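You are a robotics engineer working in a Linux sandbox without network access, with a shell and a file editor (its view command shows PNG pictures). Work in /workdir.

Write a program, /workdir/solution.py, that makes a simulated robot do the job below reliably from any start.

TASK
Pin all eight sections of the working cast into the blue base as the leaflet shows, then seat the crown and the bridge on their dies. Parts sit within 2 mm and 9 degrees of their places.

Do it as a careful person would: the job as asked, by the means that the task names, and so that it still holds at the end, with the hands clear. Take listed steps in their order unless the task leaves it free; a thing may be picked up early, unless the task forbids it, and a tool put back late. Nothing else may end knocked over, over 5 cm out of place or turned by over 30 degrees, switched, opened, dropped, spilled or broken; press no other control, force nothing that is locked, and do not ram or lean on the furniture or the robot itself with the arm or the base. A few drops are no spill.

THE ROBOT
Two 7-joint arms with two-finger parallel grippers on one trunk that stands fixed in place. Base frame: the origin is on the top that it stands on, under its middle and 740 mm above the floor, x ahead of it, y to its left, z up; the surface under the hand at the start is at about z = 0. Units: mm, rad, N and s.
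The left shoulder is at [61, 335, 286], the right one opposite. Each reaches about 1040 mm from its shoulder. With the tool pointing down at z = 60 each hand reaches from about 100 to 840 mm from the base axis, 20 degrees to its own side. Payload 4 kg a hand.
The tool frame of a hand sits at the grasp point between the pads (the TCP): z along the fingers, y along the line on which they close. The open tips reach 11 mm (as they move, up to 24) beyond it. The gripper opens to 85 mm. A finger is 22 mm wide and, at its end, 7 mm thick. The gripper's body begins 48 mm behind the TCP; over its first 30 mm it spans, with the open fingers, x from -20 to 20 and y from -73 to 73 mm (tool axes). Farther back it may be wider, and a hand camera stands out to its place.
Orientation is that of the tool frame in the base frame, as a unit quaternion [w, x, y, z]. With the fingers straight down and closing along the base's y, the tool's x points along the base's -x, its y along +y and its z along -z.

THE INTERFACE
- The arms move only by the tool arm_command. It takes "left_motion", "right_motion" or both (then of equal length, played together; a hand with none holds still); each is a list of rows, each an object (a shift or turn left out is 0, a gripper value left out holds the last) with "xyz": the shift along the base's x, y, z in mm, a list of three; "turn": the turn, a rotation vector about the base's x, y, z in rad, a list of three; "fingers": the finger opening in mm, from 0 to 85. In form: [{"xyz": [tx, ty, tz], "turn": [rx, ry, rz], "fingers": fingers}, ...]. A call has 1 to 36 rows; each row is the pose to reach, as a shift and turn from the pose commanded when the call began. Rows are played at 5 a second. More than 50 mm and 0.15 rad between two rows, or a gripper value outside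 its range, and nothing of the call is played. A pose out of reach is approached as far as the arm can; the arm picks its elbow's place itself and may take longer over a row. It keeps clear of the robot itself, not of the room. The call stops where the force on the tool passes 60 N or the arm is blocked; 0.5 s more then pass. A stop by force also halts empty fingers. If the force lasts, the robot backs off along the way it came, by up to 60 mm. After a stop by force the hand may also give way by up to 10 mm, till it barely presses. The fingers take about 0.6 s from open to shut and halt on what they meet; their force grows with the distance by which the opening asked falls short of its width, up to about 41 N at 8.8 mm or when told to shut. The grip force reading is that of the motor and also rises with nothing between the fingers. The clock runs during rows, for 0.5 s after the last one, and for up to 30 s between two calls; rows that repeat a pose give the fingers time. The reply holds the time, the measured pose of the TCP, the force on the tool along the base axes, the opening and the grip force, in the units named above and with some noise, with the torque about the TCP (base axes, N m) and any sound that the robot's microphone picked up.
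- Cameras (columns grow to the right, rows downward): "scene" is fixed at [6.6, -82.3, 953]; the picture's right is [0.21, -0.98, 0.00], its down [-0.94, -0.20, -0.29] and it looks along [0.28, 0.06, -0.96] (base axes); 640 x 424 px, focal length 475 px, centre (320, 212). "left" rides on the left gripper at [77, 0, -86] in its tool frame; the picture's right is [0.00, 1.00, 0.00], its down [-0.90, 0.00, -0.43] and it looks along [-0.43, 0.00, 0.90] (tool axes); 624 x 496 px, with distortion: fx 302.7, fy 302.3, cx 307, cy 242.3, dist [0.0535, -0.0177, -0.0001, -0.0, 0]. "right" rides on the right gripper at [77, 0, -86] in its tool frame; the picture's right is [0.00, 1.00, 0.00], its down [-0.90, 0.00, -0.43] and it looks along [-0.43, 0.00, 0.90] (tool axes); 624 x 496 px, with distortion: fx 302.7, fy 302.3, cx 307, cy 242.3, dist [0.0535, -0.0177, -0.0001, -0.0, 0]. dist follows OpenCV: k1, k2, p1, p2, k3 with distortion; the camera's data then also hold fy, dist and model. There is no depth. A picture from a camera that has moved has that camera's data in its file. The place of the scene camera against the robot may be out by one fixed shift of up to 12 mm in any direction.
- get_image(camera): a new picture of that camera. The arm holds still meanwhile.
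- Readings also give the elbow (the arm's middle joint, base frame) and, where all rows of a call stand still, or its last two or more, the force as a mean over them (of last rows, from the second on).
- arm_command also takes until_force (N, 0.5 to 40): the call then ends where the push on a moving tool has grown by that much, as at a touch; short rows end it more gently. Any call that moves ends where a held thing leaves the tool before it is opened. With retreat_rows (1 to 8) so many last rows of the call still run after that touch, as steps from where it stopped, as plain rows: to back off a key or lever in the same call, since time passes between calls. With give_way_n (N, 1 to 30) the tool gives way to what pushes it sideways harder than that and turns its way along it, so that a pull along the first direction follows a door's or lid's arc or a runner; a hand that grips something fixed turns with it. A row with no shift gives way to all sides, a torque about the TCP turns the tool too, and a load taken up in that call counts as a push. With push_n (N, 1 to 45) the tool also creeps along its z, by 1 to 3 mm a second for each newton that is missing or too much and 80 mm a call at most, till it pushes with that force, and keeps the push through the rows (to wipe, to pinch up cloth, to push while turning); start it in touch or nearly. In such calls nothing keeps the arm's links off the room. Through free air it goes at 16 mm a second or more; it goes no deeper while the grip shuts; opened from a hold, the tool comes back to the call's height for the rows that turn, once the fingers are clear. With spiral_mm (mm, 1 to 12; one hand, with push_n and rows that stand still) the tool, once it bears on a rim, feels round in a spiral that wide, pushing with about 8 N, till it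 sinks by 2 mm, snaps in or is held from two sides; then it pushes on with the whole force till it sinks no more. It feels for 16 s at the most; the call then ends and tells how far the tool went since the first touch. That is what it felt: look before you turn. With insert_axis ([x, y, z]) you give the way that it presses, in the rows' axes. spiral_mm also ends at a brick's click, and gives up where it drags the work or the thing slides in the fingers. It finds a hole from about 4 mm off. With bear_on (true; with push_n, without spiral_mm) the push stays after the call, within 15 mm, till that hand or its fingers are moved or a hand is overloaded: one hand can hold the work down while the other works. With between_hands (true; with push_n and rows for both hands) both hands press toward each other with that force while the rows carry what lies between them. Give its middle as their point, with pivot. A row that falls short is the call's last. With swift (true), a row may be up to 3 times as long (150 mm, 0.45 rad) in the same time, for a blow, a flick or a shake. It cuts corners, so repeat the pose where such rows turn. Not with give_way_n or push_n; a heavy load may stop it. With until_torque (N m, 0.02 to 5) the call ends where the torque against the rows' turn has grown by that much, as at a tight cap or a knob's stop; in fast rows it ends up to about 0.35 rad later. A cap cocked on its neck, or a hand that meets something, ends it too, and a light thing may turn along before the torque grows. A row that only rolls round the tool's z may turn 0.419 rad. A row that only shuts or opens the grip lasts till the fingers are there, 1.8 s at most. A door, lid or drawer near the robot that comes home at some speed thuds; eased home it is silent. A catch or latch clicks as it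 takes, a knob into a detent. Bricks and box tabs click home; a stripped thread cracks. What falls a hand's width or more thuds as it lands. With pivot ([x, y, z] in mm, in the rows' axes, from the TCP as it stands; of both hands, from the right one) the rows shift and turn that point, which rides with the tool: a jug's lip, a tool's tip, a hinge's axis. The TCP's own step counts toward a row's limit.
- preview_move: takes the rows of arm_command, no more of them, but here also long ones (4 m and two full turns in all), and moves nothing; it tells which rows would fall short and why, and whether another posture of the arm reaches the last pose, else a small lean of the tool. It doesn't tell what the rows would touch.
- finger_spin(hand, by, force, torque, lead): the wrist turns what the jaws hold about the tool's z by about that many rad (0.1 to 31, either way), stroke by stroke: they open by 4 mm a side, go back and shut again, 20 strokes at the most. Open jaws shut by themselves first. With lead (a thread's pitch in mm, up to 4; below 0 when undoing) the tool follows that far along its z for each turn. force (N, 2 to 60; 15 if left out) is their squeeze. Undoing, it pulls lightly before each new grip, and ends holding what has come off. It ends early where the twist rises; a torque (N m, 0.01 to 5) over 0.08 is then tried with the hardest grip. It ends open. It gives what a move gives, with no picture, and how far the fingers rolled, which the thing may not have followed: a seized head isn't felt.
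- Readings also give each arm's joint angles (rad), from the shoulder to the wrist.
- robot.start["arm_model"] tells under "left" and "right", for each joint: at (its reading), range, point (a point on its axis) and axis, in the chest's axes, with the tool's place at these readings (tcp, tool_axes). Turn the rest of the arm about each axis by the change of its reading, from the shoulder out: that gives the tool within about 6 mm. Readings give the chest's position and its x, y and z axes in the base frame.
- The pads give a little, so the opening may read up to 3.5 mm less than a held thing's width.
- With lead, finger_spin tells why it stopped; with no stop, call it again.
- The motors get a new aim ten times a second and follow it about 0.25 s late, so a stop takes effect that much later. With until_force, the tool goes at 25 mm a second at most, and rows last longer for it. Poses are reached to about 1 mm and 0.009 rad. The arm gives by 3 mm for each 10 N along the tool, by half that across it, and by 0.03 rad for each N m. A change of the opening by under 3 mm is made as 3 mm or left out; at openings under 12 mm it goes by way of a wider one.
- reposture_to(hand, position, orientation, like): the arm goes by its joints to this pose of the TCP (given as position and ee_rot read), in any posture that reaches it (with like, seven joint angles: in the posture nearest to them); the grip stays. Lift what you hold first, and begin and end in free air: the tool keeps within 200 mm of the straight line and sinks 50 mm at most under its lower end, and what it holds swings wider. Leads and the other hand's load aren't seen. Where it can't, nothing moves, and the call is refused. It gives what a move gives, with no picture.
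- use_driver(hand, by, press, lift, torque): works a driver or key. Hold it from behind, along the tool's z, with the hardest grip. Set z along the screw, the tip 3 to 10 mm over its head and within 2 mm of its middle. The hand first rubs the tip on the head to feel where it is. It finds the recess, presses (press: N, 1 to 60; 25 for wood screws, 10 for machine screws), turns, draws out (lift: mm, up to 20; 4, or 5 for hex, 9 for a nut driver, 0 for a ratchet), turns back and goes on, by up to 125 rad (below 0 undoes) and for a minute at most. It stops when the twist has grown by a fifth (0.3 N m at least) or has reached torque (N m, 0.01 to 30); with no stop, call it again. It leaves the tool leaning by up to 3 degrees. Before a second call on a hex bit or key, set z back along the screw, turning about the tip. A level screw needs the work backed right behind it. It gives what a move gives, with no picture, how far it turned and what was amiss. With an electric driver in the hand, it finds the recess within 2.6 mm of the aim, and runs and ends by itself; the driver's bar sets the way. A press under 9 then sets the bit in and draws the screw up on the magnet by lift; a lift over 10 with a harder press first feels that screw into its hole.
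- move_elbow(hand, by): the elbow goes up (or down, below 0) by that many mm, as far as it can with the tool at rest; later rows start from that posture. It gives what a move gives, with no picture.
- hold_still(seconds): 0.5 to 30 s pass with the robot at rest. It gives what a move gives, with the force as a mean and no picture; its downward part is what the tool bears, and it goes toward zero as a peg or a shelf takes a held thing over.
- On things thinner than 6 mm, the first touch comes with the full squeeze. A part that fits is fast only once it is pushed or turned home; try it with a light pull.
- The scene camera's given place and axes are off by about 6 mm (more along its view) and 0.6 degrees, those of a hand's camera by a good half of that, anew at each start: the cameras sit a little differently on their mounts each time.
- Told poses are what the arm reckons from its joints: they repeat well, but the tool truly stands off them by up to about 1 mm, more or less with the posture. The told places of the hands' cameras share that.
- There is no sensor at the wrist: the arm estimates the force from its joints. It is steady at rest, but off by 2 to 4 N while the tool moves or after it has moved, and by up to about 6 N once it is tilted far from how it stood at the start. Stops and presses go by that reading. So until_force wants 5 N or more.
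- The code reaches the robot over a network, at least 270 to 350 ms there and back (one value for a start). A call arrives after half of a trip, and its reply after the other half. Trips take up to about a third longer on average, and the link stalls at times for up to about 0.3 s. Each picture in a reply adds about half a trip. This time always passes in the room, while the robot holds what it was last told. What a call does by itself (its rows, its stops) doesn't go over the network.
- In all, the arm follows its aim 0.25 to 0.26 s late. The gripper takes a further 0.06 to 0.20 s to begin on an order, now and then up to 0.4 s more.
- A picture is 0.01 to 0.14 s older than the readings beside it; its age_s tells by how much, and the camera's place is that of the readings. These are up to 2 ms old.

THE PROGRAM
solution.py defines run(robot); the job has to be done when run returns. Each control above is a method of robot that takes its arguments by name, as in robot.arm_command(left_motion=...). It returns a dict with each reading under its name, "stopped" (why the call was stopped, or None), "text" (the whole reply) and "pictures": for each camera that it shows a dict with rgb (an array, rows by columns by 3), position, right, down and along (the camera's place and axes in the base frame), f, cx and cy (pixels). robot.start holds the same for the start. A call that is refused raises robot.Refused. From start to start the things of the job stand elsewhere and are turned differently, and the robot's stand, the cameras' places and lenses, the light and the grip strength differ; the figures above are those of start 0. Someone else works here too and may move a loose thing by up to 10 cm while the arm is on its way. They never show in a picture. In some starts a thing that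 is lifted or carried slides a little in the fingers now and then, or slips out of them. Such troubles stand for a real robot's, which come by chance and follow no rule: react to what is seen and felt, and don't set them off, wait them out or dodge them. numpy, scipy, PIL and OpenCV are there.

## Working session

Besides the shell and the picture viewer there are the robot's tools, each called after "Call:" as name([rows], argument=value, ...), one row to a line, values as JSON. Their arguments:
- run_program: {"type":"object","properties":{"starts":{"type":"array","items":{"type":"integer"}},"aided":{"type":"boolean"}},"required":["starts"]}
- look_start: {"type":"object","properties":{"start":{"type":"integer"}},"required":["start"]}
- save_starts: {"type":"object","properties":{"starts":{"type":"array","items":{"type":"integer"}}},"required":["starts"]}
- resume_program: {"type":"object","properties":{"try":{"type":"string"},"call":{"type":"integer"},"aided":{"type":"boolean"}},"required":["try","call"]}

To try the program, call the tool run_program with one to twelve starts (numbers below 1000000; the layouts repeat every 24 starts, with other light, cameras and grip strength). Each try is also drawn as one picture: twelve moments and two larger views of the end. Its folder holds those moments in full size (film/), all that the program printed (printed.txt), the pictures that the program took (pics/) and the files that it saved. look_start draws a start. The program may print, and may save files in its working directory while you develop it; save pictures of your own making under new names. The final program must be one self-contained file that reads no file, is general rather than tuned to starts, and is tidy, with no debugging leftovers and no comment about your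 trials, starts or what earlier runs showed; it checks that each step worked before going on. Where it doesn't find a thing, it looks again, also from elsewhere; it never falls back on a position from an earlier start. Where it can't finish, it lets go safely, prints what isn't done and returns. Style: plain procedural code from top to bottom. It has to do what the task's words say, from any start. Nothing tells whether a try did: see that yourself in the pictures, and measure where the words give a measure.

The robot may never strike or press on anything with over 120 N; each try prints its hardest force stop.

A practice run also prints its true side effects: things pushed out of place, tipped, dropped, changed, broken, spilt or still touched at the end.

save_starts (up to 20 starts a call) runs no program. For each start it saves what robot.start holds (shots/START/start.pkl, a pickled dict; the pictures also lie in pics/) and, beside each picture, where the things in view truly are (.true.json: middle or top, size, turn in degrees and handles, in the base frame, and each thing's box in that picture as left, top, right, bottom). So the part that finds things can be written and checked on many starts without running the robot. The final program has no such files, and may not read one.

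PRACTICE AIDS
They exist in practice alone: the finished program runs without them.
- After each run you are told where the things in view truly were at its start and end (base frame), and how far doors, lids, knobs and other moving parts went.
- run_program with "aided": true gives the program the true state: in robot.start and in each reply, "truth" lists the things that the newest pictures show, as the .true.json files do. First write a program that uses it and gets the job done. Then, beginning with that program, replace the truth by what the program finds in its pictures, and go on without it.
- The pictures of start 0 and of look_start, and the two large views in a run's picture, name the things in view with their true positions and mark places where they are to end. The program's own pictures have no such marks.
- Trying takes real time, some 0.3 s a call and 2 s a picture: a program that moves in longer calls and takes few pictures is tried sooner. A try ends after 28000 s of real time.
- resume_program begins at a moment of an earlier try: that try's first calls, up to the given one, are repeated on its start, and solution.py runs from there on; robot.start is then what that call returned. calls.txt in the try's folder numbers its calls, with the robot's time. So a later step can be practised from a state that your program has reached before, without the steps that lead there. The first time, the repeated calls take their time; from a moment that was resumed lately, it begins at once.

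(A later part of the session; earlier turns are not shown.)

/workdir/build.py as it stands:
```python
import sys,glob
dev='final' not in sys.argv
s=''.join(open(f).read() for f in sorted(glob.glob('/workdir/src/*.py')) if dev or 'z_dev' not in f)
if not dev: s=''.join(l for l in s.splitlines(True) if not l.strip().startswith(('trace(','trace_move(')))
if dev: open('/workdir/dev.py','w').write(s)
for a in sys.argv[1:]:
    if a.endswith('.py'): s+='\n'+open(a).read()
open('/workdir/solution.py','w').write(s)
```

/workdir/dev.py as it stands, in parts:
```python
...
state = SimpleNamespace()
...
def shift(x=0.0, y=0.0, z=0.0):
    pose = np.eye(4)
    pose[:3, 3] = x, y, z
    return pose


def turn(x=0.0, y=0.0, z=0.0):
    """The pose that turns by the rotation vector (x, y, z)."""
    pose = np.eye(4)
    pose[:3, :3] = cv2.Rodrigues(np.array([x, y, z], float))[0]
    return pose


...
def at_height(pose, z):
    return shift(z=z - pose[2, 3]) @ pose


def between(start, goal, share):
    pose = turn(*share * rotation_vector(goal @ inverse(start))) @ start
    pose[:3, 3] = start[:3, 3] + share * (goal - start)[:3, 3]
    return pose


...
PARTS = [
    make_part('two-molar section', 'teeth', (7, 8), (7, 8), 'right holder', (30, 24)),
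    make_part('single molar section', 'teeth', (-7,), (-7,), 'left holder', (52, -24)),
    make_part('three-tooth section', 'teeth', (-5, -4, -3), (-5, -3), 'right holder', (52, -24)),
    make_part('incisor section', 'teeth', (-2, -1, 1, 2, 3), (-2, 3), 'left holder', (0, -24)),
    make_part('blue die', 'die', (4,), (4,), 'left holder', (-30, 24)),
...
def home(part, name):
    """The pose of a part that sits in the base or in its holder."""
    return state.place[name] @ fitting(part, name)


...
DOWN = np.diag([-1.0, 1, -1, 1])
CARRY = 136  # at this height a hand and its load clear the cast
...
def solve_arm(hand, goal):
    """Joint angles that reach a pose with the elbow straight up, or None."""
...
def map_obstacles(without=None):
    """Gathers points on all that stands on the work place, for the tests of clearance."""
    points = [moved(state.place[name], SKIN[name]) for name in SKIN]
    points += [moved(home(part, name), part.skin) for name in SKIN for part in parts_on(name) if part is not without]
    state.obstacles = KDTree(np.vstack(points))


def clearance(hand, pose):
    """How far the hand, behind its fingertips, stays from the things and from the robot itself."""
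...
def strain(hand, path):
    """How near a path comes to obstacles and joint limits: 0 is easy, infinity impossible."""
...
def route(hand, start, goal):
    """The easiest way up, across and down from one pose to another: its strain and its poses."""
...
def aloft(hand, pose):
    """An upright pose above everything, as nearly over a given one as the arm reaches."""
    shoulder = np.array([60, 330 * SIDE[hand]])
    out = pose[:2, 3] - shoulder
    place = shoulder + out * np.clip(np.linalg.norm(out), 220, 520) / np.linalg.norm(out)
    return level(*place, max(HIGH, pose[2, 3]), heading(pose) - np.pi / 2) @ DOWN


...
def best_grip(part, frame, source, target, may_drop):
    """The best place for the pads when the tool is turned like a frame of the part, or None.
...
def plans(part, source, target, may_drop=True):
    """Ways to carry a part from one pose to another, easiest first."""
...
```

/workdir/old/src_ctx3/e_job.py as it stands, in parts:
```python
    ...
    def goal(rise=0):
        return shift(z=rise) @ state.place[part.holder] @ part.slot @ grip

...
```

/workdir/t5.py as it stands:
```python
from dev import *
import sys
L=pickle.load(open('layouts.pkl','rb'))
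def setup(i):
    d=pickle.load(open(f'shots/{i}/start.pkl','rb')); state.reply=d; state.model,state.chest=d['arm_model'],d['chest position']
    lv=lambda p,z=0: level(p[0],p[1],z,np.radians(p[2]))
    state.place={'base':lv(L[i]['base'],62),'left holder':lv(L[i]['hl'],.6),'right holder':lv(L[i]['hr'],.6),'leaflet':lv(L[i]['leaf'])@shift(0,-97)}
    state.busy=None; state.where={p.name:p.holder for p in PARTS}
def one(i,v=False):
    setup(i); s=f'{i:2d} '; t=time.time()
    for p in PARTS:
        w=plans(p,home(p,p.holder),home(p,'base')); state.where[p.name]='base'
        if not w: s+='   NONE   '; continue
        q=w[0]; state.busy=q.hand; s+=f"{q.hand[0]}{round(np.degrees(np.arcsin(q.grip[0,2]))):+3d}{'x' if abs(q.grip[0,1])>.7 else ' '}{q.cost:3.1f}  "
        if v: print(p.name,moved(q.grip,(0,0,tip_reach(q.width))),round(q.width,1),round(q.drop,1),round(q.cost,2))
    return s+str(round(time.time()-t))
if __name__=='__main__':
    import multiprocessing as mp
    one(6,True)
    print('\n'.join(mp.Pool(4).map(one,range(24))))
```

```bash
cd /workdir && ls runs | tail -20 && cat lg.py summ.py && cat t23.py t24.py && cat off.py && ls exp && grep -v '    mv\|    pic' runs/025_start27/log.txt | cut -c1-220 | head -80
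```

```text
023_start26
023_start28
023_start29
023_start30
023_start31
023_start32
023_start34
023_start35
023_start36
023_start37
023_start39
024_start25
025_start25
025_start26
025_start27
025_start28
025_start29
025_start32
025_start37
025_start39
import sys,re,glob
d,a=sys.argv[1],sys.argv[2]
L=open(glob.glob('/workdir/runs/'+d+'/log.txt')[0]).read().split('\n')
i=next(n for n,l in enumerate(L) if '===== '+a in l); j=next((n for n,l in enumerate(L) if n>i and '=====' in l),len(L))
pat=sys.argv[3] if len(sys.argv)>3 else r'^(?!.*(preview ok|    mv|    pic| base \[))'
for l in L[i:j]:
    if re.search(pat,l): print(l[:int(sys.argv[4]) if len(sys.argv)>4 else 140])
import sys,glob,re
N=lambda w:[float(x) for x in re.findall(r'-?\d+\.\d*',w)]
for d in sorted(glob.glob('/workdir/runs/'+sys.argv[1]+'*'),key=lambda d:int(d.split('start')[1])):
    try: L=open(d+'/log.txt').read().split('\n')
    except Exception as e: print(d,e); continue
    out=[]; end=False
    for l in L:
        w=l[7:]
        if w.startswith('====='): out.append(' |'+w[6:9]+':'); end='end' in w
        elif w.startswith('plan'): out.append(w.split()[2][0])
        elif w.startswith('LEFT'): out.append(' '+re.search(r'\] (\S+)',w).group(1))
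        elif w.startswith('felt'): out.append(' felt'+w[5:].replace(' ',''))
        elif w.startswith('final'): out.append(' '+w[6:] if float(w[6:])<0.05 else '.')
        elif w.startswith('held'):
            n=N(w)
            if max(abs(n[0]),abs(n[2]))>1.0 or abs(n[4])>4: out.append(f' H({n[0]:.1f},{n[2]:.1f},{n[4]:.0f}°)')
        elif w.startswith('locate'):
            n=N(w)
            if max(n[-2:])<0.46 or max(abs(n[0]),abs(n[1]))>8: out.append(f' LOC({n[0]:.0f},{n[1]:.0f};{max(n[-2:])})')
        elif w.startswith('sitting') and not end:
            n=N(w)
            if not re.search(r' 1 \[',w): out.append(f' S({n[0]},{max(n[1:])})')
        elif w.startswith('    mv'):
            if 'left the tool' in w: out.append(' SLIP')
            elif 'limit' in w or 'blocked' in w: out.append(' FORCE')
            if 'heard' in w: out.append(' HEARD')
        elif re.match('[A-Z]{3}|refused',w) or 'Error' in l: out.append(' <'+re.sub(r'array|\s+',' ',w if 'Error' not in l else l)[:60]+'>')
    print(d.split('_')[-1][5:],''.join(out),L[-2].split()[0],L[-2].split()[-1])
from t5 import *
def hard(a):
    i,name=a; setup(i); state.busy='left'; t=time.time()
    others = KDTree(np.vstack([moved(state.place[other], SKIN[other]) for other in SKIN if other != name]))
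    steps = [shift(HAUL * np.cos(way), HAUL * np.sin(way)) for way in np.radians(range(0, 360, 30))]
    rims = [moved(step @ state.place[name], SKIN[name]) for step in steps]
    steps = [step for step, rim in zip(steps, rims) if min(others.query(rim)[0].min(), elbow_room(rim).min()) > 10]
    R=sorted([(np.sum((c:=trouble(name,s@state.place[name]))**2),s[:2,3].round(),c.round(1)) for s in steps],key=lambda r:r[0])
    p=parts_on(name)[0]; w=plans(p,home(p,name),home(p,name),False)
    return f'{i} {name[0]} {len(steps)} '+' '.join(f'{r[1]}{r[2]}' for r in R[:2])+f' handle {w[0].cost:.1f} {time.time()-t:.0f}s'
if __name__=='__main__':
    import multiprocessing as mp
    print('\n'.join(mp.Pool(2).map(hard,[(i,'right holder') for i in (1,2,3,6,9,14,17)]+[(16,'left holder')],1)))
from t5 import *
setup(3); state.busy='left'; name='right holder'; p=PARTS[2]; P=state.place[name]; print(P[:2,3],np.degrees(yaw_of(P)),home(p,name)[:2,3],state.place['base'][:2,3])
def f(a):
    d,yaw=a
    state.place[name]=shift(*d)@P@turn(z=np.radians(yaw)); o=f'{d} {yaw}'
    for p in PARTS[2],PARTS[8]:
        w=plans(p,home(p,name),home(p,'base')); o+=f" | {home(p,name)[:2,3].round()} "+(f"{w[0].hand} {w[0].cost:.1f} {w[0].grip[:3,2]}" if w else 'none')
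    return o
import multiprocessing as mp
print('\n'.join(mp.Pool(2).map(f,[(d,y) for d in ((42,0),(36,21),(21,36),(36,-21)) for y in (-20,0,20)])))
state.place[name]=shift(42,0)@P; map_obstacles(p)
for hand in HANDS:
  for flip in 0,np.pi:
    for tilt in -32,-16,0,16,32:
        g=p.middle@turn(y=np.radians(tilt))@DOWN@shift(z=-20)@turn(z=flip); o=f'{hand} {flip:.0f} {tilt}'
        for T in home(p,name),home(p,'base'):
            j=solve_arm(hand,T@g); o+=f' | room {clearance(hand,T@g):.0f} {j if j is None else j.round(1)}'
        print(o)
print(np.array(state.model['right']['range']).T)
from dev import *
import glob
KEY={'two-molar section':'two-molar','single molar section':'single molar','three-tooth section':'three-tooth','incisor section':'incisor','blue die':'blue-tipped','toothless section':'toothless','green die':'green-tipped','red die':'red-tipped','bridge':'bridge','crown':'crown'}
BY={p.name:p for p in PARTS}
def tr(s,name): return next((t for t in s['truth'] or [] if KEY[name] in t['name']),None)
def shots0(d): return pickle.load(open(glob.glob('/workdir/runs/'+d+'*/shots.pkl')[0] if '/' not in d else d+'/shots.pkl','rb'))
def shots(d):
    A=shots0(d)
    if 'mount' in A[0]['state']: return A
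    M={};D={}
    for hand in HANDS:
        T=[];C=[]
        for s in A:
            if s['hand']==hand: state.reply=s['reply']; T.append(tool(hand)); C.append(camera_pose(s['picture']))
        if not T: continue
        X=np.array([np.c_[t[:3,:3],np.eye(3)] for t in T]); Y=np.array([(c-t)[:3,3] for t,c in zip(T,C)])-X[:,:,:3]@[76.8,0,-86]
        x=np.linalg.lstsq(np.vstack([X.reshape(-1,6),np.eye(6)[:3]*2]),np.r_[Y.ravel(),0,0,0],rcond=None)[0]
        M[hand]=shift(*(x[:3]+[76.8,0,-86])); M[hand][:3,:3]=Rotation.from_matrix([t[:3,:3].T@c[:3,:3] for t,c in zip(T,C)]).mean().as_matrix(); D[hand]=x[3:]
    for s in A:
        s['state']['mount']=M
        for h in s['state'].get('base',{}): s['state']['base'][h]=shift(*-D[h])@s['state']['base'][h]
    return A
def view_of(s):
    vars(state).update(pickle.loads(pickle.dumps(s['state']))); state.reply=s['reply']; return make_view(s['hand'],s['picture'])
def overlay(v,items,box=None,k=3,tag=''):
    im=cv2.resize(v.rgb.astype(np.uint8),None,fx=k,fy=k,interpolation=cv2.INTER_CUBIC)
    for pts,col in items:
        for q in project(v,pts) if len(pts) else []: cv2.circle(im,tuple(((q+.5)*k-.5).round().astype(int).tolist()),1 if k>2 else 0,col,-1)
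    if box is not None:
        im=cv2.copyMakeBorder(im,600,600,600,600,cv2.BORDER_CONSTANT); x0,y0=int(box[0]*k)+600,int(box[2]*k)+600
        im=im[y0:y0+round((box[3]-box[2])*k),x0:x0+round((box[1]-box[0])*k)]
    im=np.ascontiguousarray(im[::-1,::-1]); cv2.putText(im,tag,(3,14),0,.45,(255,0,0),1); return im
def tile(t,cols,out='/workdir/v/a.png'):
    t=list(t)
    while len(t)%cols: t.append(t[0]*0)
    cv2.imwrite(out,np.vstack([np.hstack(t[i:i+cols]) for i in range(0,len(t),cols)])[:,:,::-1])
def six(p): return np.r_[p[:3,3],np.degrees(rotation_vector(p))]
begin.py
drag.py
drop.py
probe.py
resume.py
seated.py
views.py
  25.6 survey {'base': (0.67, array([ 206., -150.]), -92), 'leaflet': (0.78, array([ 306., -214.]), -95), 'right holder': (0.69, array([ 176., -362.]), -96), 'left holder': (0.69, array([188.,  72.]), -119)}
  55.2 preview right hand would fall short: row 7 (row 7: joint 6, 7 at its end (1 is at the shoulder); short by 2.0 mm and 0.175 rad; another posture of the arm reaches the last pose)
  71.2 preview ok
  74.5 preview ok
  78.4 preview ok
  84.0 preview ok
  90.4 preview ok
  96.0 calibration right (array([ 2.65, -3.72,  3.87, -0.  , -0.  , -0.  ]), array([ 203.36, -150.02,   62.01]), np.float64(-89.87443998618052), np.float64(0.059900616639026794))
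 122.6 preview ok
 126.0 preview ok
 129.9 preview ok
 135.5 preview ok
 141.1 preview ok
 146.6 calibration left (array([-1.74, -0.39, -1.45,  0.01, -0.  ,  0.  ]), array([ 203.54, -150.12,   62.  ]), np.float64(-89.99911095920632), np.float64(0.06202237813363354))
 146.6 HAUL right holder [43.  0.] -0.0 two-molar section
 146.6 plan 1.66 left [ 0.14  0.   -0.99] [-3.15  0.02 27.2 ] 14.7 0.0
 185.3 HAUL right holder [43.  0.] -0.0 two-molar section
 185.3 plan 2.24 left [ 0.28  0.   -0.96] [-6.68  0.02 28.02] 14.7 0.0
 186.4 HAUL right holder [43.  0.] -0.0 two-molar section
 186.4 plan 2.33 left [ 0.14  0.   -0.99] [-3.15  0.02 27.2 ] 14.7 0.0
 196.5 HAUL right holder [43.  0.] -0.0 two-molar section
 196.5 plan 2.82 left [ 0.28  0.   -0.96] [-6.68  0.02 28.02] 14.7 0.0
 197.6 HAUL right holder [43.  0.] -0.0 three-tooth section
 197.6 plan 4.77 right [-0.64 -0.07 -0.77] [15.68  0.78 26.85] 15.1 0.0
 210.4 preview ok
 214.3 preview ok
 216.0 locate right holder [-1.38 -2.33  0.34] 0.71 0.88 0.36
 222.8 locate right holder [-0.15  0.36  0.05] -0.02 0.69 0.21
 239.0 locate right holder [-0.79 -2.85  0.41] 2.97 0.75 0.35
 239.0 ===== two-molar section
 239.0 plan 2.08 left [ 0.14  0.   -0.99] [-3.15  0.02 27.2 ] 14.7 0.0
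 258.1 preview ok
 261.8 preview ok
 263.5 locate right holder [-0.23  0.21  0.  ] -0.19 0.73 0.73
 270.2 locate right holder [-0.14 -0.47  0.  ] 0.13 0.65 0.65
 283.8 preview ok
 285.2 held [-0.31  0.01 -0.  ] [0.   0.34 0.01] 0.66 0.88
 285.2 base [-0.06 -0.09] -0.01 1
 287.3 base [ 0.13 -0.19] 0.03 1
 295.7 LEFT two-molar section [-0.  0.] -0.1 [ 0.17 -0.42 -0.04]
 302.3 base [-0.18 -0.03] -0.08 7
 302.3 sitting two-molar section 1 [0.73 0.42 0.42 0.48 0.34]
 302.3 ===== single molar section
 302.3 plan 1.07 left [ 0.  0. -1.] [-0.02  0.02 25.95] 14.6 0.0
 302.3 preview ok
 309.4 locate left holder [ 1.33 -1.65  0.  ] -0.19 0.78 0.78
 316.1 locate left holder [-0.1 -0.1  0. ] 0.02 0.73 0.73
 328.2 preview ok
 330.0 held [-0.27  0.01 -0.01] [-0.    0.6  -0.01] 0.66 0.82
 330.0 base [-0.01  0.08] -0.01 1
 332.1 base [0.27 0.29] 0.09 10
 340.4 LEFT single molar section [-0.  0.] 0.1 [-0.32 -0.26  0.1 ]
 346.6 base [-0.01 -0.19] 0.02 9
 346.6 sitting single molar section 1 [0.72 0.43 0.44 0.36 0.29]
 346.6 ===== three-tooth section
 346.6 ===== incisor section
 346.6 plan 2.74 left [ 0.  0. -1.] [ 0.38 -4.41 25.83] 19.2 0.0
 346.6 preview ok
 355.0 locate left holder [ 0.32 -0.09  0.  ] 0.1 0.67 0.66
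 361.4 locate left holder [0.09 0.1  0.  ] -0.05 0.62 0.62
 372.5 preview ok
 374.2 held [-0.17  0.2  -0.  ] [ 0.    0.46 -0.32] 0.43 0.5
 374.2 base [-0.02 -0.09] -0.0 0
 376.4 base [-0.21  0.47] 0.08 5
 384.9 LEFT incisor section [-0.  0.] -0.0 [ 0.07 -0.43 -0.  ]
 391.3 base [0.17 0.06] -0.06 5
 391.3 sitting incisor section 1 [0.68 0.34 0.21 0.17 0.13]
 391.3 ===== blue die
 391.3 plan 1.8 left [ 0.  0. -1.] [ 8.36  0.09 25.95] 14.7 0.0
 391.3 preview ok
 399.5 locate left holder [-0.36 -0.15  0.  ] 0.18 0.74 0.74
 406.1 locate left holder [-0.17 -0.33  0.  ] 0.05 0.71 0.7
 426.0 preview ok
 427.7 held [-0.14  0.05 -0.37] [-0.    2.57  0.08] 0.61 0.79
 427.7 base [-0.44 -0.13] -0.02 1
 429.9 base [ 0.23 -0.17] -0.12 2
 438.4 LEFT blue die [0.45 0.  ] 0.3 [-0.22 -0.22  0.37]
 444.6 base [ 0.03 -0.11] -0.01 5
 444.6 sitting blue die 1 [0.77 0.35 0.24 0.32 0.2 ]
 444.6 ===== toothless section
```

```bash
cd /workdir && cat t5.py && sed -n '/146.6 HAUL/,/197.6 HAUL/p' runs/025_start27/log.txt | cut -c1-200 | head -40; ls runs/025_start27; cat exp/drop.py exp/resume.py mkresume.py
```

```text
from dev import *
import sys
L=pickle.load(open('layouts.pkl','rb'))
def setup(i):
    d=pickle.load(open(f'shots/{i}/start.pkl','rb')); state.reply=d; state.model,state.chest=d['arm_model'],d['chest position']
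    lv=lambda p,z=0: level(p[0],p[1],z,np.radians(p[2]))
    state.place={'base':lv(L[i]['base'],62),'left holder':lv(L[i]['hl'],.6),'right holder':lv(L[i]['hr'],.6),'leaflet':lv(L[i]['leaf'])@shift(0,-97)}
    state.busy=None; state.where={p.name:p.holder for p in PARTS}
def one(i,v=False):
    setup(i); s=f'{i:2d} '; t=time.time()
    for p in PARTS:
        w=plans(p,home(p,p.holder),home(p,'base')); state.where[p.name]='base'
        if not w: s+='   NONE   '; continue
        q=w[0]; state.busy=q.hand; s+=f"{q.hand[0]}{round(np.degrees(np.arcsin(q.grip[0,2]))):+3d}{'x' if abs(q.grip[0,1])>.7 else ' '}{q.cost:3.1f}  "
        if v: print(p.name,moved(q.grip,(0,0,tip_reach(q.width))),round(q.width,1),round(q.drop,1),round(q.cost,2))
    return s+str(round(time.time()-t))
if __name__=='__main__':
    import multiprocessing as mp
    one(6,True)
    print('\n'.join(mp.Pool(4).map(one,range(24))))
 146.6 HAUL right holder [43.  0.] -0.0 two-molar section
 146.6 plan 1.66 left [ 0.14  0.   -0.99] [-3.15  0.02 27.2 ] 14.7 0.0
 179.6     mv l [ 202.9 -150.1  380.3] [-0.4  0.   0.3] F [0.0, 0.6, -0.5] gap 85.2 0.0  
 185.3     mv l [ 158.5 -180.5  380.3] [0.1 0.1 0.3] F [1.9, 1.2, -0.1] gap 85.2 0.1  
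 185.3 HAUL right holder [43.  0.] -0.0 two-molar section
 185.3 plan 2.24 left [ 0.28  0.   -0.96] [-6.68  0.02 28.02] 14.7 0.0
 186.4     mv l [ 160.7 -180.5  379.9] [ 0.5 -0.2 -0.1] F [0.8, 1.1, 0.9] gap 85.2 0.0  
 186.4 HAUL right holder [43.  0.] -0.0 two-molar section
 186.4 plan 2.33 left [ 0.14  0.   -0.99] [-3.15  0.02 27.2 ] 14.7 0.0
 196.5     mv l [ 158.5 -180.7  379.4] [ 0.1 -0.1 -0.6] F [-0.5, 0.6, -0.4] gap 85.2 0.0  
 196.5 HAUL right holder [43.  0.] -0.0 two-molar section
 196.5 plan 2.82 left [ 0.28  0.   -0.96] [-6.68  0.02 28.02] 14.7 0.0
 197.6     mv l [ 160.  -179.8  380.3] [-0.2  0.5  0.3] F [-0.8, -0.2, -0.3] gap 85.2 0.1  
 197.6 HAUL right holder [43.  0.] -0.0 three-tooth section
calls.txt
film
film.png
log.txt
pics
printed.txt
shots.pkl
solution.py
KEY={'two-molar section':'two-molar','single molar section':'single molar','three-tooth section':'three-tooth','incisor section':'incisor','blue die':'blue-tipped','toothless section':'toothless','green die':'green-tipped','red die':'red-tipped','bridge':'bridge','crown':'crown'}
def view_pose(target, yaw, tilt, z):
    R = turn(z=yaw) @ DOWN @ turn(y=tilt)
    pose = shift(0, 0, z) @ R
    cam = moved(pose, (77, 0, -86)); axis = R[:3, :3] @ (-0.33, 0, 0.94)
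    hit = cam + axis * (target[2] - cam[2]) / axis[2]
    return shift(target[0] - hit[0], target[1] - hit[1], 0) @ pose
def _run(robot):
    begin(robot)
    rng = np.random.default_rng(int(abs(robot.start['left_position'][0]) * 10))
    hand = state.busy = 'left'
    calibrate(hand)
    for k in rng.permutation(10):
        part = PARTS[k]
        for cost, h, grip in [p for p in plans(part) if p[1] == hand][:2]:
            held = pick(part, hand, grip)
            if held is None: continue
            a, b = state.aim[hand], state.place['base'] @ part.seat @ grip
            path = route(hand, a, b)[1][:-1]
            path = [at_height(p, 134) for p in path]
            fine = [p for x, y in zip(path, path[1:]) for p in steps_to(x, y, 10)]
            move(hand, fine[:1 + rng.integers(len(fine))])
            fingers(hand, 40)
            here = state.aim[hand]
            c = here[:3, 3] * (1, 1, 0)
            for z in 230,:
                travel(hand, view_pose(c, heading(here) - np.pi / 2, 0.1, z), gap=85); look(hand); SHOTS[-1]['tag'] = 'far', part.name
            t = next((t for t in SHOTS[-1]['truth'] if KEY[part.name] in t['name']), None)
            trace('FELL', part.name, c.round(), t)
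            if t:
                poses = [view_pose(t['centre'], y, -0.15, max(t['centre'][2] + 55, 108)) for y in np.radians(np.arange(0, 360, 20))]
                poses = sorted((p for p in poses if strain(hand, [p]) < 0.6), key=lambda p: solve_arm(hand, p)[6])
                for n in np.linspace(0, len(poses) - 1, 3).round().astype(int) if poses else []:
                    if travel(hand, poses[n], gap=85): look(hand); SHOTS[-1]['tag'] = 'near', part.name
            break
import base64
def resume(robot):
    vars(state).update(pickle.loads(base64.b64decode(b'gASVlQwAAAAAAAB9lCiMBW1vZGVslH2UKIwEbGVmdJR9lCiMAmF0lF2UKEc/6ptm+TNdJUc/44w/PgNwzkc/wxn3+MqBmUc/6jjFQ2uPm0e/tilzltCRfUc/+3E2pAD7qUdAA128qWkadmWMBXJhbmdllF2UKF2UKEfACG9EkSmIkEdACG9EkSmIkGVdlChHwAGXxvvSc9ZHQAGXxvvSc9ZlXZQoR8AIb0SRKYiQR0AIb0SRKYiQZV2UKEc/od+5OJtSAEdABD7vXsgMdGVdlChHwAhvRJEpiJBHQAhvRJEpiJBlXZQoR8AAVhkRSP2gR0AAVhkRSP2gZV2UKEfACG9EkSmIkEdACG9EkSmIkGVljAVwb2ludJRdlChdlChHQE4AAAAAAABHQHSgAAAAAABHwGAJmZmZmZplXZQoR0BQAAAAAAAAR0B02ZmZmZmaRwAAAAAAAAAAZV2UKEdAYsAAAAAAAEdAbxZmZmZmZkdAZYzMzMzMzWVdlChHQGxmZmZmZmZHQGNWZmZmZmZHQHWBmZmZmZplXZQoR0B3nmZmZmZmR0ArZmZmZmZmR0B3XMzMzMzNZV2UKEdAfIgAAAAAAEfAS8zMzMzMzUdAeFGZmZmZmmVdlChHQHyGZmZmZmZHwEvzMzMzMzNHQGuzMzMzMzNlZYwEYXhpc5RdlChdlChHAAAAAAAAAABHAAAAAAAAAABHv/AAAAAAAABlXZQoRz/npRGc4HX3Rz/lj8UEgW8ARwAAAAAAAAAAZV2UKEc/2LxqfvnbI0e/2yEtdzGPxUc/6jYRNATqS2VdlChHP+TBVMmF8G9HP+gznA6+36RHP7XWOIZZSvVlXZQoRz/nxqfvnbItR7/k6XjU/fO2Rz/ChYeT3Zf2ZV2UKEc/5SLQ5WBBiUc/6AaNuLrHEUe/M6kqMFUyYWVdlChHP0BiTdLxqfxHv0o24uscQy1Hv/AAAAAAAABlZYwGc2xpZGVzlF2UKImJiYmJiYlljAN0Y3CUXZQoR0B8iAAAAAAAR8BMAAAAAAAAR0BT5mZmZmZmZYwJdG9vbF9heGVzlF2UKF2UKEe/8AAAAAAAAEc/RvAGjbi6x0e/QGJN0vGp/GVdlChHP0bwBo24usdHP/AAAAAAAABHv0o24uscQy1lXZQoRz9AYk3S8an8R79KNuLrHEMtR7/wAAAAAAAAZWV1jAVyaWdodJR9lChoBV2UKEe/0I3irDIikkc/18I7eVLSNUc/4PTG5tm+TUc/9mKMvRJEpke/x9v0h/y5JEc/9r7ALy+YdEfAAtdY4hllLGVoB12UKF2UKEfACG9EkSmIkEdACG9EkSmIkGVdlChHwAGXxvvSc9ZHQAGXxvvSc9ZlXZQoR8AIb0SRKYiQR0AIb0SRKYiQZV2UKEc/od+5OJtSAEdABD7vXsgMdGVdlChHwAhvRJEpiJBHQAhvRJEpiJBlXZQoR8AAVhkRSP2gR0AAVhkRSP2gZV2UKEfACG9EkSmIkEdACG9EkSmIkGVlaBBdlChdlChHQE4AAAAAAABHwHSgAAAAAABHwGAJmZmZmZplXZQoR0BNTMzMzMzNR8B08zMzMzMzRwAAAAAAAAAAZV2UKEdAYFmZmZmZmkfAdo5mZmZmZkdAaIMzMzMzM2VdlChHQGoZmZmZmZpHwHd8zMzMzM1HQHhwAAAAAABlXZQoR0B2azMzMzMzR8CAKZmZmZmaR0B2azMzMzMzZV2UKEdAew5mZmZmZkfAgnmZmZmZmkdAdW5mZmZmZmVdlChHQHsOZmZmZmZHwIJ4AAAAAABHQGXwAAAAAABlZWgZXZQoXZQoRwA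AAAAAAAAARwAAAAAAAAAARz/wAAAAAAAAZV2UKEc/0F1jiGWUr0c/7vAGjbi6x0cAAAAAAAAAAGVdlChHv9ZwOvt+kQBHP7e7L+xW1dBHv+3SH/LkjoplXZQoRz/locrAgxJvRz/m1qFh5PdmR7/Hdl/YraufZV2UKEe/5locrAgxJ0c/5mWUr08NhEc/wxj8UEgW8GVdlChHP+amTC+De0pHP+aa1Cw8nu1HAAAAAAAAAABlXZQoRz8zqSowVTJhR78zqSowVTJhRz/wAAAAAAAAZWVoIl2UKImJiYmJiYllaCRdlChHQHsOZmZmZmZHwIJ4AAAAAABHQECzMzMzMzNlaCZdlChdlChHv/AAAAAAAABHvxo24uscQy1HPzOpKjBVMmFlXZQoR78aNuLrHEMtRz/wAAAAAAAARz8zqSowVTJhZV2UKEe/M6kqMFUyYUc/M6kqMFUyYUe/8AAAAAAAAGVldXWMBWNoZXN0lF2UKEc/uZmZmZmZmke/uZmZmZmZmkdAcdmZmZmZmmWMA2FpbZR9lCiMBGxlZnSUjBZudW1weS5fY29yZS5tdWx0aWFycmF5lIwMX3JlY29uc3RydWN0lJOUjAVudW1weZSMB25kYXJyYXmUk5RLAIWUQwFilIeUUpQoSwFLBEsEhpRoVIwFZHR5cGWUk5SMAmY4lImIh5RSlChLA4wBPJROTk5K/////0r/////SwB0lGKJQ4Bkwrt6jHzvvzbE+bZL1sa/wNn3o5ehXT9R7hig1VBvQFe1oW9O1sa/lnBj14987z/ue6pkbj3zvoG+J3TRYGXAK3LFLycaXb/9Z1Dfb1Q2v+JS5pH8/++/m3JVcjNebkAAAAAAAAAAAAAAAAAAAAAAAAAAAAAAAAAAAAAAAADwP5R0lGKMBXJpZ2h0lGhTaFZLAIWUaFiHlFKUKEsBSwRLBIaUaGCJQ4AAAAAAAADwvwAAAAAAAAAAAAAAAAAAAAAAAAAAAIBxQAAAAAAAAAAAAAAAAAAA8D8AAAAAAAAAAAAAAAAAoITAAAAAAAAAAAAAAAAAAAAAAAAAAAAAAPC/AAAAAADAd0AAAAAAAAAAAAAAAAAAAAAAAAAAAAAAAAAAAAAAAADwP5R0lGJ1jARiYXNllH2UaFBoU2hWSwCFlGhYh5RSlChLAUsESwSGlGhgiUOA5YIh45rHWj/hvNgy/f/vP6QXaTK4Cqs+woR7Z4OXb0B/xNgy/f/vv9sTB+Oax1o/KMpx01hPnz6LA1yplglpwECii7K0OJ8+vNKpxUIRq76/8P/////vP9pQkFssAE9AAAAAAAAAAAAAAAAAAAAAAAAAAAAAAAAAAAAAAAAA8D+UdJRic4wKY2FtZXJhX2ZpeJR9lGhQaFNoVksAhZRoWIeUUpQoSwFLBoWUaGCJQzBPae+23ngLwI9Z5iY2ov0/PI6o68Qn+T/8W9psoN51PwEMlJSzAGc/SrmBAvL+VT+UdJRic4wFdGFrZW6Uj5QojBF0d28tbW9sYXIgc2VjdGlvbpSMEXRvb3RobGVzcyBzZWN0aW9ulIwUc2luZ2xlIG1vbGFyIHNlY3Rpb26UjA9pbmNpc29yIHNlY3Rpb26UjAlncmVlbiBkaWWUjAZicmlkZ2WUjAdyZWQgZGlllIwIYmx1ZSBkaWWUjAVjcm93bpSME3RocmVlLXRvb3RoIHNlY3Rpb26UkIwGc2VhdGVklI+UKGh+aH9ogGiBaIJog2iEaIVohmiHkIwEYnVzeZRoUIwFcGxhY2WUfZQoaGxocIwHbGVhZmxldJRoU2hWSwCFlGhYh5RSlChLAUsESwSGlGhgiUOA/NF15uwsp7wAAAAAAADwPwAAAAAAAAAAAAAAAADYd0AAAAAAAADwv/zRdebsLKe8AAAAAAAAAAAAAAAAAABvwAAAAAAAAAAAAAAAAAAAAAAAAAAAAADwPwAAAAAAAAAAAAAAAAAAAAAAAAAAAAAAAAAAAAAAAAAAAAAAAAAA8D+UdJRijAxyaWdodCBob2xkZXKUaFNoVksAhZRoWIeUUpQoSwFLBEsEhpRoYIlDgP0jkd3xHNq/+NJjRRY37T9+1+fhmUCvPs1YGnZHXXBAUaxjRRY37b/WaJHd8RzavyNzH8LSK7g+GDw+LpzMdsCRT/yVg3G8Phxetuu/nZG+N8z/////7z9V42BT6eTwPwAAAAAAAAAAAAAAAAAAAAAAAAAAAAAAAAAAAAAAAPA/lHSUYowLbGVmdCBob2xkZXKUaFNoVksAhZRoWIeUUpQoSwFLBEsEhpRoYIlDgOfXvOhGdtI/2lQ7bsCj7j/6ZA/vgvnlvofwA9H1IWlA8VzjbcCj7r8KJ/HoRnbSP2aPlMPzWgI/mdA29ROIUMDHrVp/5CgDP49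P0o1B0nG+0jmk////7z/5CWo61evwPwAAAAAAAAAAAAAAAAAAAAAAAAAAAAAAAAAAAAAAAPA/lHSUYnV1Lg==')))
    state.robot=robot; state.reply=robot.start
    if 'left_position' not in state.reply: state.reply=robot.hold_still(seconds=0.5)
    state.aim={h:tool(h) for h in HANDS}
import pickle,sys,base64
S=pickle.load(open(f'runs/{sys.argv[1]}/shots.pkl','rb')); st=S[int(sys.argv[2])]['state']
open('exp/resume.py','w').write(f"""import base64
def resume(robot):
    vars(state).update(pickle.loads(base64.b64decode({base64.b64encode(pickle.dumps(st))!r})))
    state.robot=robot; state.reply=robot.start
    if 'left_position' not in state.reply: state.reply=robot.hold_still(seconds=0.5)
    state.aim={{h:tool(h) for h in HANDS}}
""")
```

Call:
look_start(start=3)

```text
clock: 0.0
left_position: [457.4, -47.5, 370.9]
left_ee_rot: [0.0, 0.0, 1.0, 0.0]
left_force: [0.0, 0.0, 0.0]
left_ft_torque: [0.0, 0.0, 0.0]
left_finger_gap: 85.3
left_grasp_force: 0.1
left_joint angles: [0.78, 0.599, 0.054, 0.822, -0.03, 1.723, 2.402]
left_elbow: [231.8, 166.8, 632.9]
right_position: [421.0, -623.6, 304.1]
right_ee_rot: [-0.001, 0.0, 1.0, 0.0]
right_force: [0.0, 0.0, 0.0]
right_ft_torque: [0.0, 0.0, 0.0]
right_finger_gap: 85.3
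right_grasp_force: 0.1
right_joint angles: [-0.407, 0.394, 0.424, 1.4, -0.161, 1.382, -2.311]
right_elbow: [207.8, -400.0, 673.2]
chest position: [0.0, 0.1, 285.9]
chest axes: [[1.0, 0.0, 0.0], [0.0, 1.0, 0.0], [0.0, 0.0, 1.0]]
pictures: runs/026_start3/pics/000_scene.png, runs/026_start3/pics/000_right.png, runs/026_start3/pics/000_left.png
```

View /workdir/runs/026_start3/pics/000_scene.png

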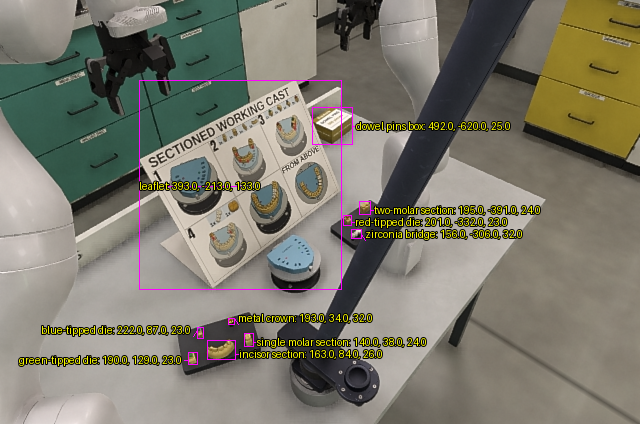

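```bash
cd /workdir && export OMP_NUM_THREADS=1 && python build.py && cat > t25.py <<'E'
from t5 import *
setup(3); state.busy='left'; name='right holder'; p=PARTS[0]
for k in range(24):
    print(k,{n:np.round(L[k][n]) for n in ('base','hl','hr')})
src=home(p,name)
for plan in plans(p,src,src,False)[:4]:
    g=src@plan.grip; before=g@shift(z=-36); goal=shift(z=64)@before; over=aloft(plan.hand,goal)
    print(plan.hand,round(plan.cost,2),g[:3,3].round(),goal[:3,3].round(),[round(strain(plan.hand,[x]),2) for x in (g,before,shift(z=30)@before,goal,over)],route(plan.hand,over,goal)[0], solve_arm(plan.hand,g))
E
python t25.py
```

```text
0 {'base': array([254., -98., -88.]), 'hl': array([213., 129., -97.]), 'hr': array([ 278., -245.,  -80.])}
1 {'base': array([254., 194., -92.]), 'hl': array([235., 364., -54.]), 'hr': array([123.,   0., -96.])}
2 {'base': array([ 252., -198.,  -88.]), 'hl': array([ 139., -130., -115.]), 'hr': array([ 216., -396.,  -91.])}
3 {'base': array([ 196., -154.,  -88.]), 'hl': array([ 186.,   72., -119.]), 'hr': array([ 173., -359.,  -95.])}
4 {'base': array([ 250., -176.,  -45.]), 'hl': array([  93., -140.,  -41.]), 'hr': array([ 335., -394.,  -10.])}
5 {'base': array([ 254., -176.,  -47.]), 'hl': array([  68., -147.,  -42.]), 'hr': array([ 254., -342.,  -40.])}
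6 {'base': array([ 255., -100.,  -92.]), 'hl': array([ 212.,  114., -101.]), 'hr': array([ 115., -172.,  -89.])}
7 {'base': array([ 253., -174.,  -45.]), 'hl': array([110., -98., -77.]), 'hr': array([ 409., -337.,  -31.])}
8 {'base': array([ 255., -202.,  -92.]), 'hl': array([202., -65., -73.]), 'hr': array([ 262., -364., -114.])}
9 {'base': array([ 256., -206.,  -88.]), 'hl': array([ 167.,   12., -114.]), 'hr': array([ 191., -408.,  -87.])}
10 {'base': array([ 260., -195.,  -88.]), 'hl': array([248., -27., -71.]), 'hr': array([ 249., -430.,  -68.])}
11 {'base': array([ 245., -172.,  -47.]), 'hl': array([122., -93., -12.]), 'hr': array([ 271., -407.,  -11.])}
12 {'base': array([ 248., -174.,  -47.]), 'hl': array([171., -49., -69.]), 'hr': array([ 277., -312.,   -9.])}
13 {'base': array([ 252., -200.,  -92.]), 'hl': array([ 239.,  -44., -117.]), 'hr': array([ 244., -414.,  -89.])}
14 {'base': array([ 205., -148.,  -92.]), 'hl': array([220.,  62., -83.]), 'hr': array([ 207., -309., -126.])}
15 {'base': array([ 254., -204.,  -88.]), 'hl': array([ 146.,  -95., -100.]), 'hr': array([ 308., -395.,  -96.])}
16 {'base': array([ 246., -174.,  -45.]), 'hl': array([ 125., -187.,  -71.]), 'hr': array([ 366., -301.,  -13.])}
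17 {'base': array([ 255., -102.,  -92.]), 'hl': array([133.,  49., -92.]), 'hr': array([ 175., -249., -101.])}
18 {'base': array([254., 198., -92.]), 'hl': array([272., 429., -76.]), 'hr': array([ 215.,   56., -120.])}
19 {'base': array([ 246., -103.,  -92.]), 'hl': array([ 172.,    8., -129.]), 'hr': array([ 180., -205.,  -60.])}
20 {'base': array([255., 198., -92.]), 'hl': array([277., 374., -73.]), 'hr': array([168.,  12., -94.])}
21 {'base': array([ 248., -198.,  -92.]), 'hl': array([130., -10., -97.]), 'hr': array([ 282., -365., -115.])}
22 {'base': array([248., 200., -92.]), 'hl': array([ 295.,  391., -121.]), 'hr': array([148.,  48., -90.])}
23 {'base': array([ 247., -170.,  -47.]), 'hl': array([  74., -134.,  -37.]), 'hr': array([ 404., -347.,  -53.])}
left 1.88 [ 195. -388.   46.] [ 195. -383.  145.] [0.0, 0.0, np.float64(0.15), np.float64(0.8), 0.0] inf [ 1.37  1.18  0.    0.69 -0.04  1.13  0.31]
left 2.52 [ 195. -385.   47.] [ 196. -375.  145.] [0.0, 0.0, np.float64(0.39), inf, 0.0] inf [ 1.35  1.06  0.    0.99 -0.12  0.82  0.38]
left 2.58 [ 195. -388.   46.] [ 195. -383.  145.] [np.float64(0.69), np.float64(0.69), np.float64(0.84), np.float64(1.49), np.float64(0.73)] inf [ 1.37  1.18  0.    0.69 -0.04  1.14 -2.83]
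left 3.14 [ 195. -385.   47.] [ 196. -375.  145.] [np.float64(0.58), np.float64(0.58), np.float64(0.98), inf, np.float64(0.72)] inf [ 1.35  1.06  0.    0.99 -0.12  0.82 -2.76]
```

```bash
cd /workdir && export OMP_NUM_THREADS=1 && cat >> t25.py <<'E'
plan=plans(p,src,src,False)[0]; hand=plan.hand
g=src@plan.grip; before=g@shift(z=-36); goal=shift(z=64)@before; over=aloft(plan.hand,goal)
first=at_height(over,145)
for s in np.linspace(0,1,6):
    q=between(first,goal,s); print(q[:3,3].round(),round(clearance(hand,q)),solve_arm(hand,q))
for s in np.linspace(0,1,6):
    q=between(over,goal,s); print(q[:3,3].round(),round(clearance(hand,q)),solve_arm(hand,q))
E
python t25.py | tail -12
```

```text
[ 157. -181.  145.] 24 [1.38 0.65 0.   1.48 0.   1.01 0.28]
[ 165. -221.  145.] 8 [ 1.38  0.72  0.    1.35 -0.01  1.05  0.28]
[ 172. -262.  145.] -2 [ 1.37  0.79  0.    1.2  -0.02  1.1   0.29]
[ 180. -302.  145.] -16 [ 1.37  0.87  0.    1.04 -0.03  1.16  0.3 ]
[ 188. -343.  145.] -14 [ 1.37  0.96  0.    0.84 -0.03  1.23  0.3 ]
[ 195. -383.  145.] 3 [ 1.36  1.08  0.    0.59 -0.04  1.34  0.3 ]
[ 157. -181.  380.] 36 [1.38 0.52 0.   0.93 0.   1.69 0.28]
[ 165. -221.  333.] 12 [ 1.38  0.6   0.    0.94 -0.01  1.58  0.28]
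[ 172. -262.  286.] -6 [ 1.37  0.7   0.    0.91 -0.02  1.48  0.29]
[ 180. -302.  239.] -17 [ 1.37  0.81  0.    0.85 -0.02  1.4   0.29]
[ 188. -343.  192.] -15 [ 1.37  0.94  0.    0.75 -0.03  1.35  0.3 ]
[ 195. -383.  145.] 3 [ 1.36  1.08  0.    0.59 -0.04  1.34  0.3 ]
```

```bash
cd /workdir && export OMP_NUM_THREADS=1 && python t24.py
```

```text
[ 173.44 -359.29] -95.0 [ 144.85 -408.99] [ 195.5 -153.5]
(42, 0) -20 | [ 172. -396.] none | [ 216. -302.] left 2.6 [ 0.  0. -1.]
(42, 0) 0 | [ 187. -409.] left 5.0 [ 0.64 -0.09 -0.77] | [ 196. -305.] left 3.8 [ 0.  0. -1.]
(42, 0) 20 | [ 206. -416.] left 4.6 [ 0.53 -0.04 -0.85] | [ 179. -315.] left 4.2 [ 0.01 -0.28 -0.96]
(36, 21) -20 | [ 166. -375.] none | [ 210. -281.] left 2.6 [ 0.  0. -1.]
(36, 21) 0 | [ 181. -388.] none | [ 190. -284.] left 3.8 [ 0.  0. -1.]
(36, 21) 20 | [ 200. -395.] none | [ 173. -294.] left 4.2 [ 0.01 -0.28 -0.96]
(21, 36) -20 | [ 151. -360.] none | [ 195. -266.] left 2.8 [ 0.  0. -1.]
(21, 36) 0 | [ 166. -373.] none | [ 175. -269.] left 3.8 [ 0.  0. -1.]
(21, 36) 20 | [ 185. -380.] none | [ 158. -279.] left 4.2 [ 0.01 -0.28 -0.96]
(36, -21) -20 | [ 166. -417.] none | [ 210. -323.] left 2.9 [ 0.  0. -1.]
(36, -21) 0 | [ 181. -430.] none | [ 190. -326.] left 4.0 [ 0.01 -0.14 -0.99]
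(36, -21) 20 | [ 200. -437.] none | [ 173. -336.] left 4.2 [ 0.01 -0.28 -0.96]
left 0 -32 | room 10 [ 1.3  1.   0.   1.3 -0.6  0.3 -2.3] | room 24 [ 0.9  0.7  0.   1.8 -0.8  0.8 -0.9]
left 0 -16 | room 14 [ 1.4  1.1  0.   0.9 -0.1  0.9 -2.8] | room 29 [ 1.1  0.6  0.   1.8 -0.4  0.7 -1.3]
left 0 0 | room 18 None | room 31 [ 1.3  0.6  0.   1.7  0.   0.8 -1.9]
left 0 16 | room 23 None | room 29 [ 1.5  0.7  0.   1.6  0.3  1.  -2.2]
left 0 32 | room 25 None | room 23 [ 1.6  0.9  0.   1.5  0.5  1.2 -2.4]
left 3 -32 | room 10 [ 1.3  1.   0.   1.3 -0.6  0.3  0.9] | room 24 [ 0.9  0.7  0.   1.8 -0.8  0.8  2.3]
left 3 -16 | room 14 [ 1.4  1.1  0.   0.9 -0.1  0.9  0.4] | room 29 [ 1.1  0.6  0.   1.8 -0.4  0.7  1.8]
left 3 0 | room 18 None | room 31 [1.3 0.6 0.  1.7 0.  0.8 1.3]
left 3 16 | room 23 None | room 29 [1.5 0.7 0.  1.6 0.3 1.  0.9]
left 3 32 | room 25 None | room 20 [1.6 0.9 0.  1.5 0.5 1.2 0.7]
right 0 -32 | room 10 [ 0.6  0.7  0.   2.8 -1.6 -0.4  2.4] | room 24 [ 0.8  0.6  0.   2.  -0.2  1.  -0.2]
right 0 -16 | room 14 [ 0.1  0.6  0.   2.9 -0.9 -0.4  2.2] | room 29 [ 0.9  0.4  0.   2.3 -0.2  0.7 -0.2]
right 0 0 | room 18 [-0.6  0.4  0.   2.8 -0.  -0.1  2. ] | room 31 [ 1.   0.3  0.   2.5  0.   0.4 -0.5]
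right 0 16 | room 23 [-1.   0.5  0.   2.6 -0.7  0.3  3.1] | room 29 [ 1.3  0.3  0.   2.7  1.7  0.2 -2.5]
right 0 32 | room 25 [-1.2  0.7  0.   2.4 -0.5  0.6  3.1] | room 24 [ 1.9  0.6  0.   2.9 -0.9 -0.7 -0.5]
right 3 -32 | room 10 [ 0.6  0.7  0.   2.8 -1.6 -0.4 -0.7] | room 24 [ 0.8  0.6  0.   2.  -0.2  1.   3. ]
right 3 -16 | room 14 [ 0.1  0.6  0.   2.9 -0.9 -0.4 -0.9] | room 29 [ 0.9  0.4  0.   2.3 -0.2  0.7  2.9]
right 3 0 | room 18 [-0.6  0.4  0.   2.8 -0.  -0.1 -1.1] | room 31 [1.  0.3 0.  2.5 0.  0.4 2.6]
right 3 16 | room 23 [-1.   0.5  0.   2.6 -0.7  0.3 -0. ] | room 29 [1.3 0.3 0.  2.7 1.7 0.2 0.7]
right 3 32 | room 25 [-1.2  0.7  0.   2.4 -0.5  0.6 -0. ] | room 20 [ 1.9  0.6  0.   2.9 -0.9 -0.7  2.6]
[[-3.05 -2.2  -3.05  0.03 -3.05 -2.04 -3.05]
 [ 3.05  2.2   3.05  2.53  3.05  2.04  3.05]]
```

```bash
cd /workdir && export OMP_NUM_THREADS=1 && cat > t26.py <<'E'
from t5 import *
setup(3); state.busy='left'; name='right holder'; p=PARTS[2]; P=state.place[name]
state.place[name]=shift(42,0)@P; state.where[PARTS[0].name]='base'; map_obstacles(p); hand='left'
for flip in 0,np.pi:
  for tilt in -32,-16:
    g=p.middle@turn(y=np.radians(tilt))@DOWN@shift(z=-20)@turn(z=flip)
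    a,b=home(p,name)@g,home(p,'base')@g
    print(flip,tilt,route(hand,a,b)[0], best_grip(p,p.middle@turn(y=np.radians(tilt))@DOWN,home(p,name),home(p,'base'),True).cost)
    for dx in 0,35:
      o=''
      for s in np.linspace(0,1,8):
        q=shift(dx*np.sin(np.pi*s))@between(at_height(a,CARRY),at_height(b,CARRY),s); j=solve_arm(hand,q); o+=f' {clearance(hand,q):.0f}/{"-" if j is None else round(j[3],1)}'
      print('  ',dx,o)
E
python t26.py
```

```text
0 -32 inf 2.0829084592303353
   0  -1/1.3 -8/1.4 2/1.5 26/1.6 56/1.6 57/1.7 54/1.7 52/1.8
   35  -1/1.3 7/1.4 28/1.5 54/1.5 48/1.6 44/1.6 46/1.7 52/1.8
0 -16 inf 1.901072365046136
   0  4/0.8 -11/1.0 -7/1.2 13/1.3 42/1.4 75/1.6 57/1.7 83/1.7
   35  4/0.8 4/1.0 19/1.1 42/1.3 67/1.4 57/1.5 57/1.6 83/1.7
3.141592653589793 -32 inf 2.0829084592303353
   0  -1/1.3 -8/1.4 2/1.5 26/1.6 51/1.6 57/1.7 54/1.7 83/1.8
   35  -1/1.3 7/1.4 28/1.5 54/1.5 60/1.6 54/1.6 55/1.7 83/1.8
3.141592653589793 -16 inf 1.901072365046136
   0  4/0.8 -11/1.0 -7/1.2 13/1.3 16/1.4 36/1.6 57/1.7 107/1.7
   35  4/0.8 4/1.0 19/1.1 42/1.3 49/1.4 57/1.5 57/1.6 107/1.7
```

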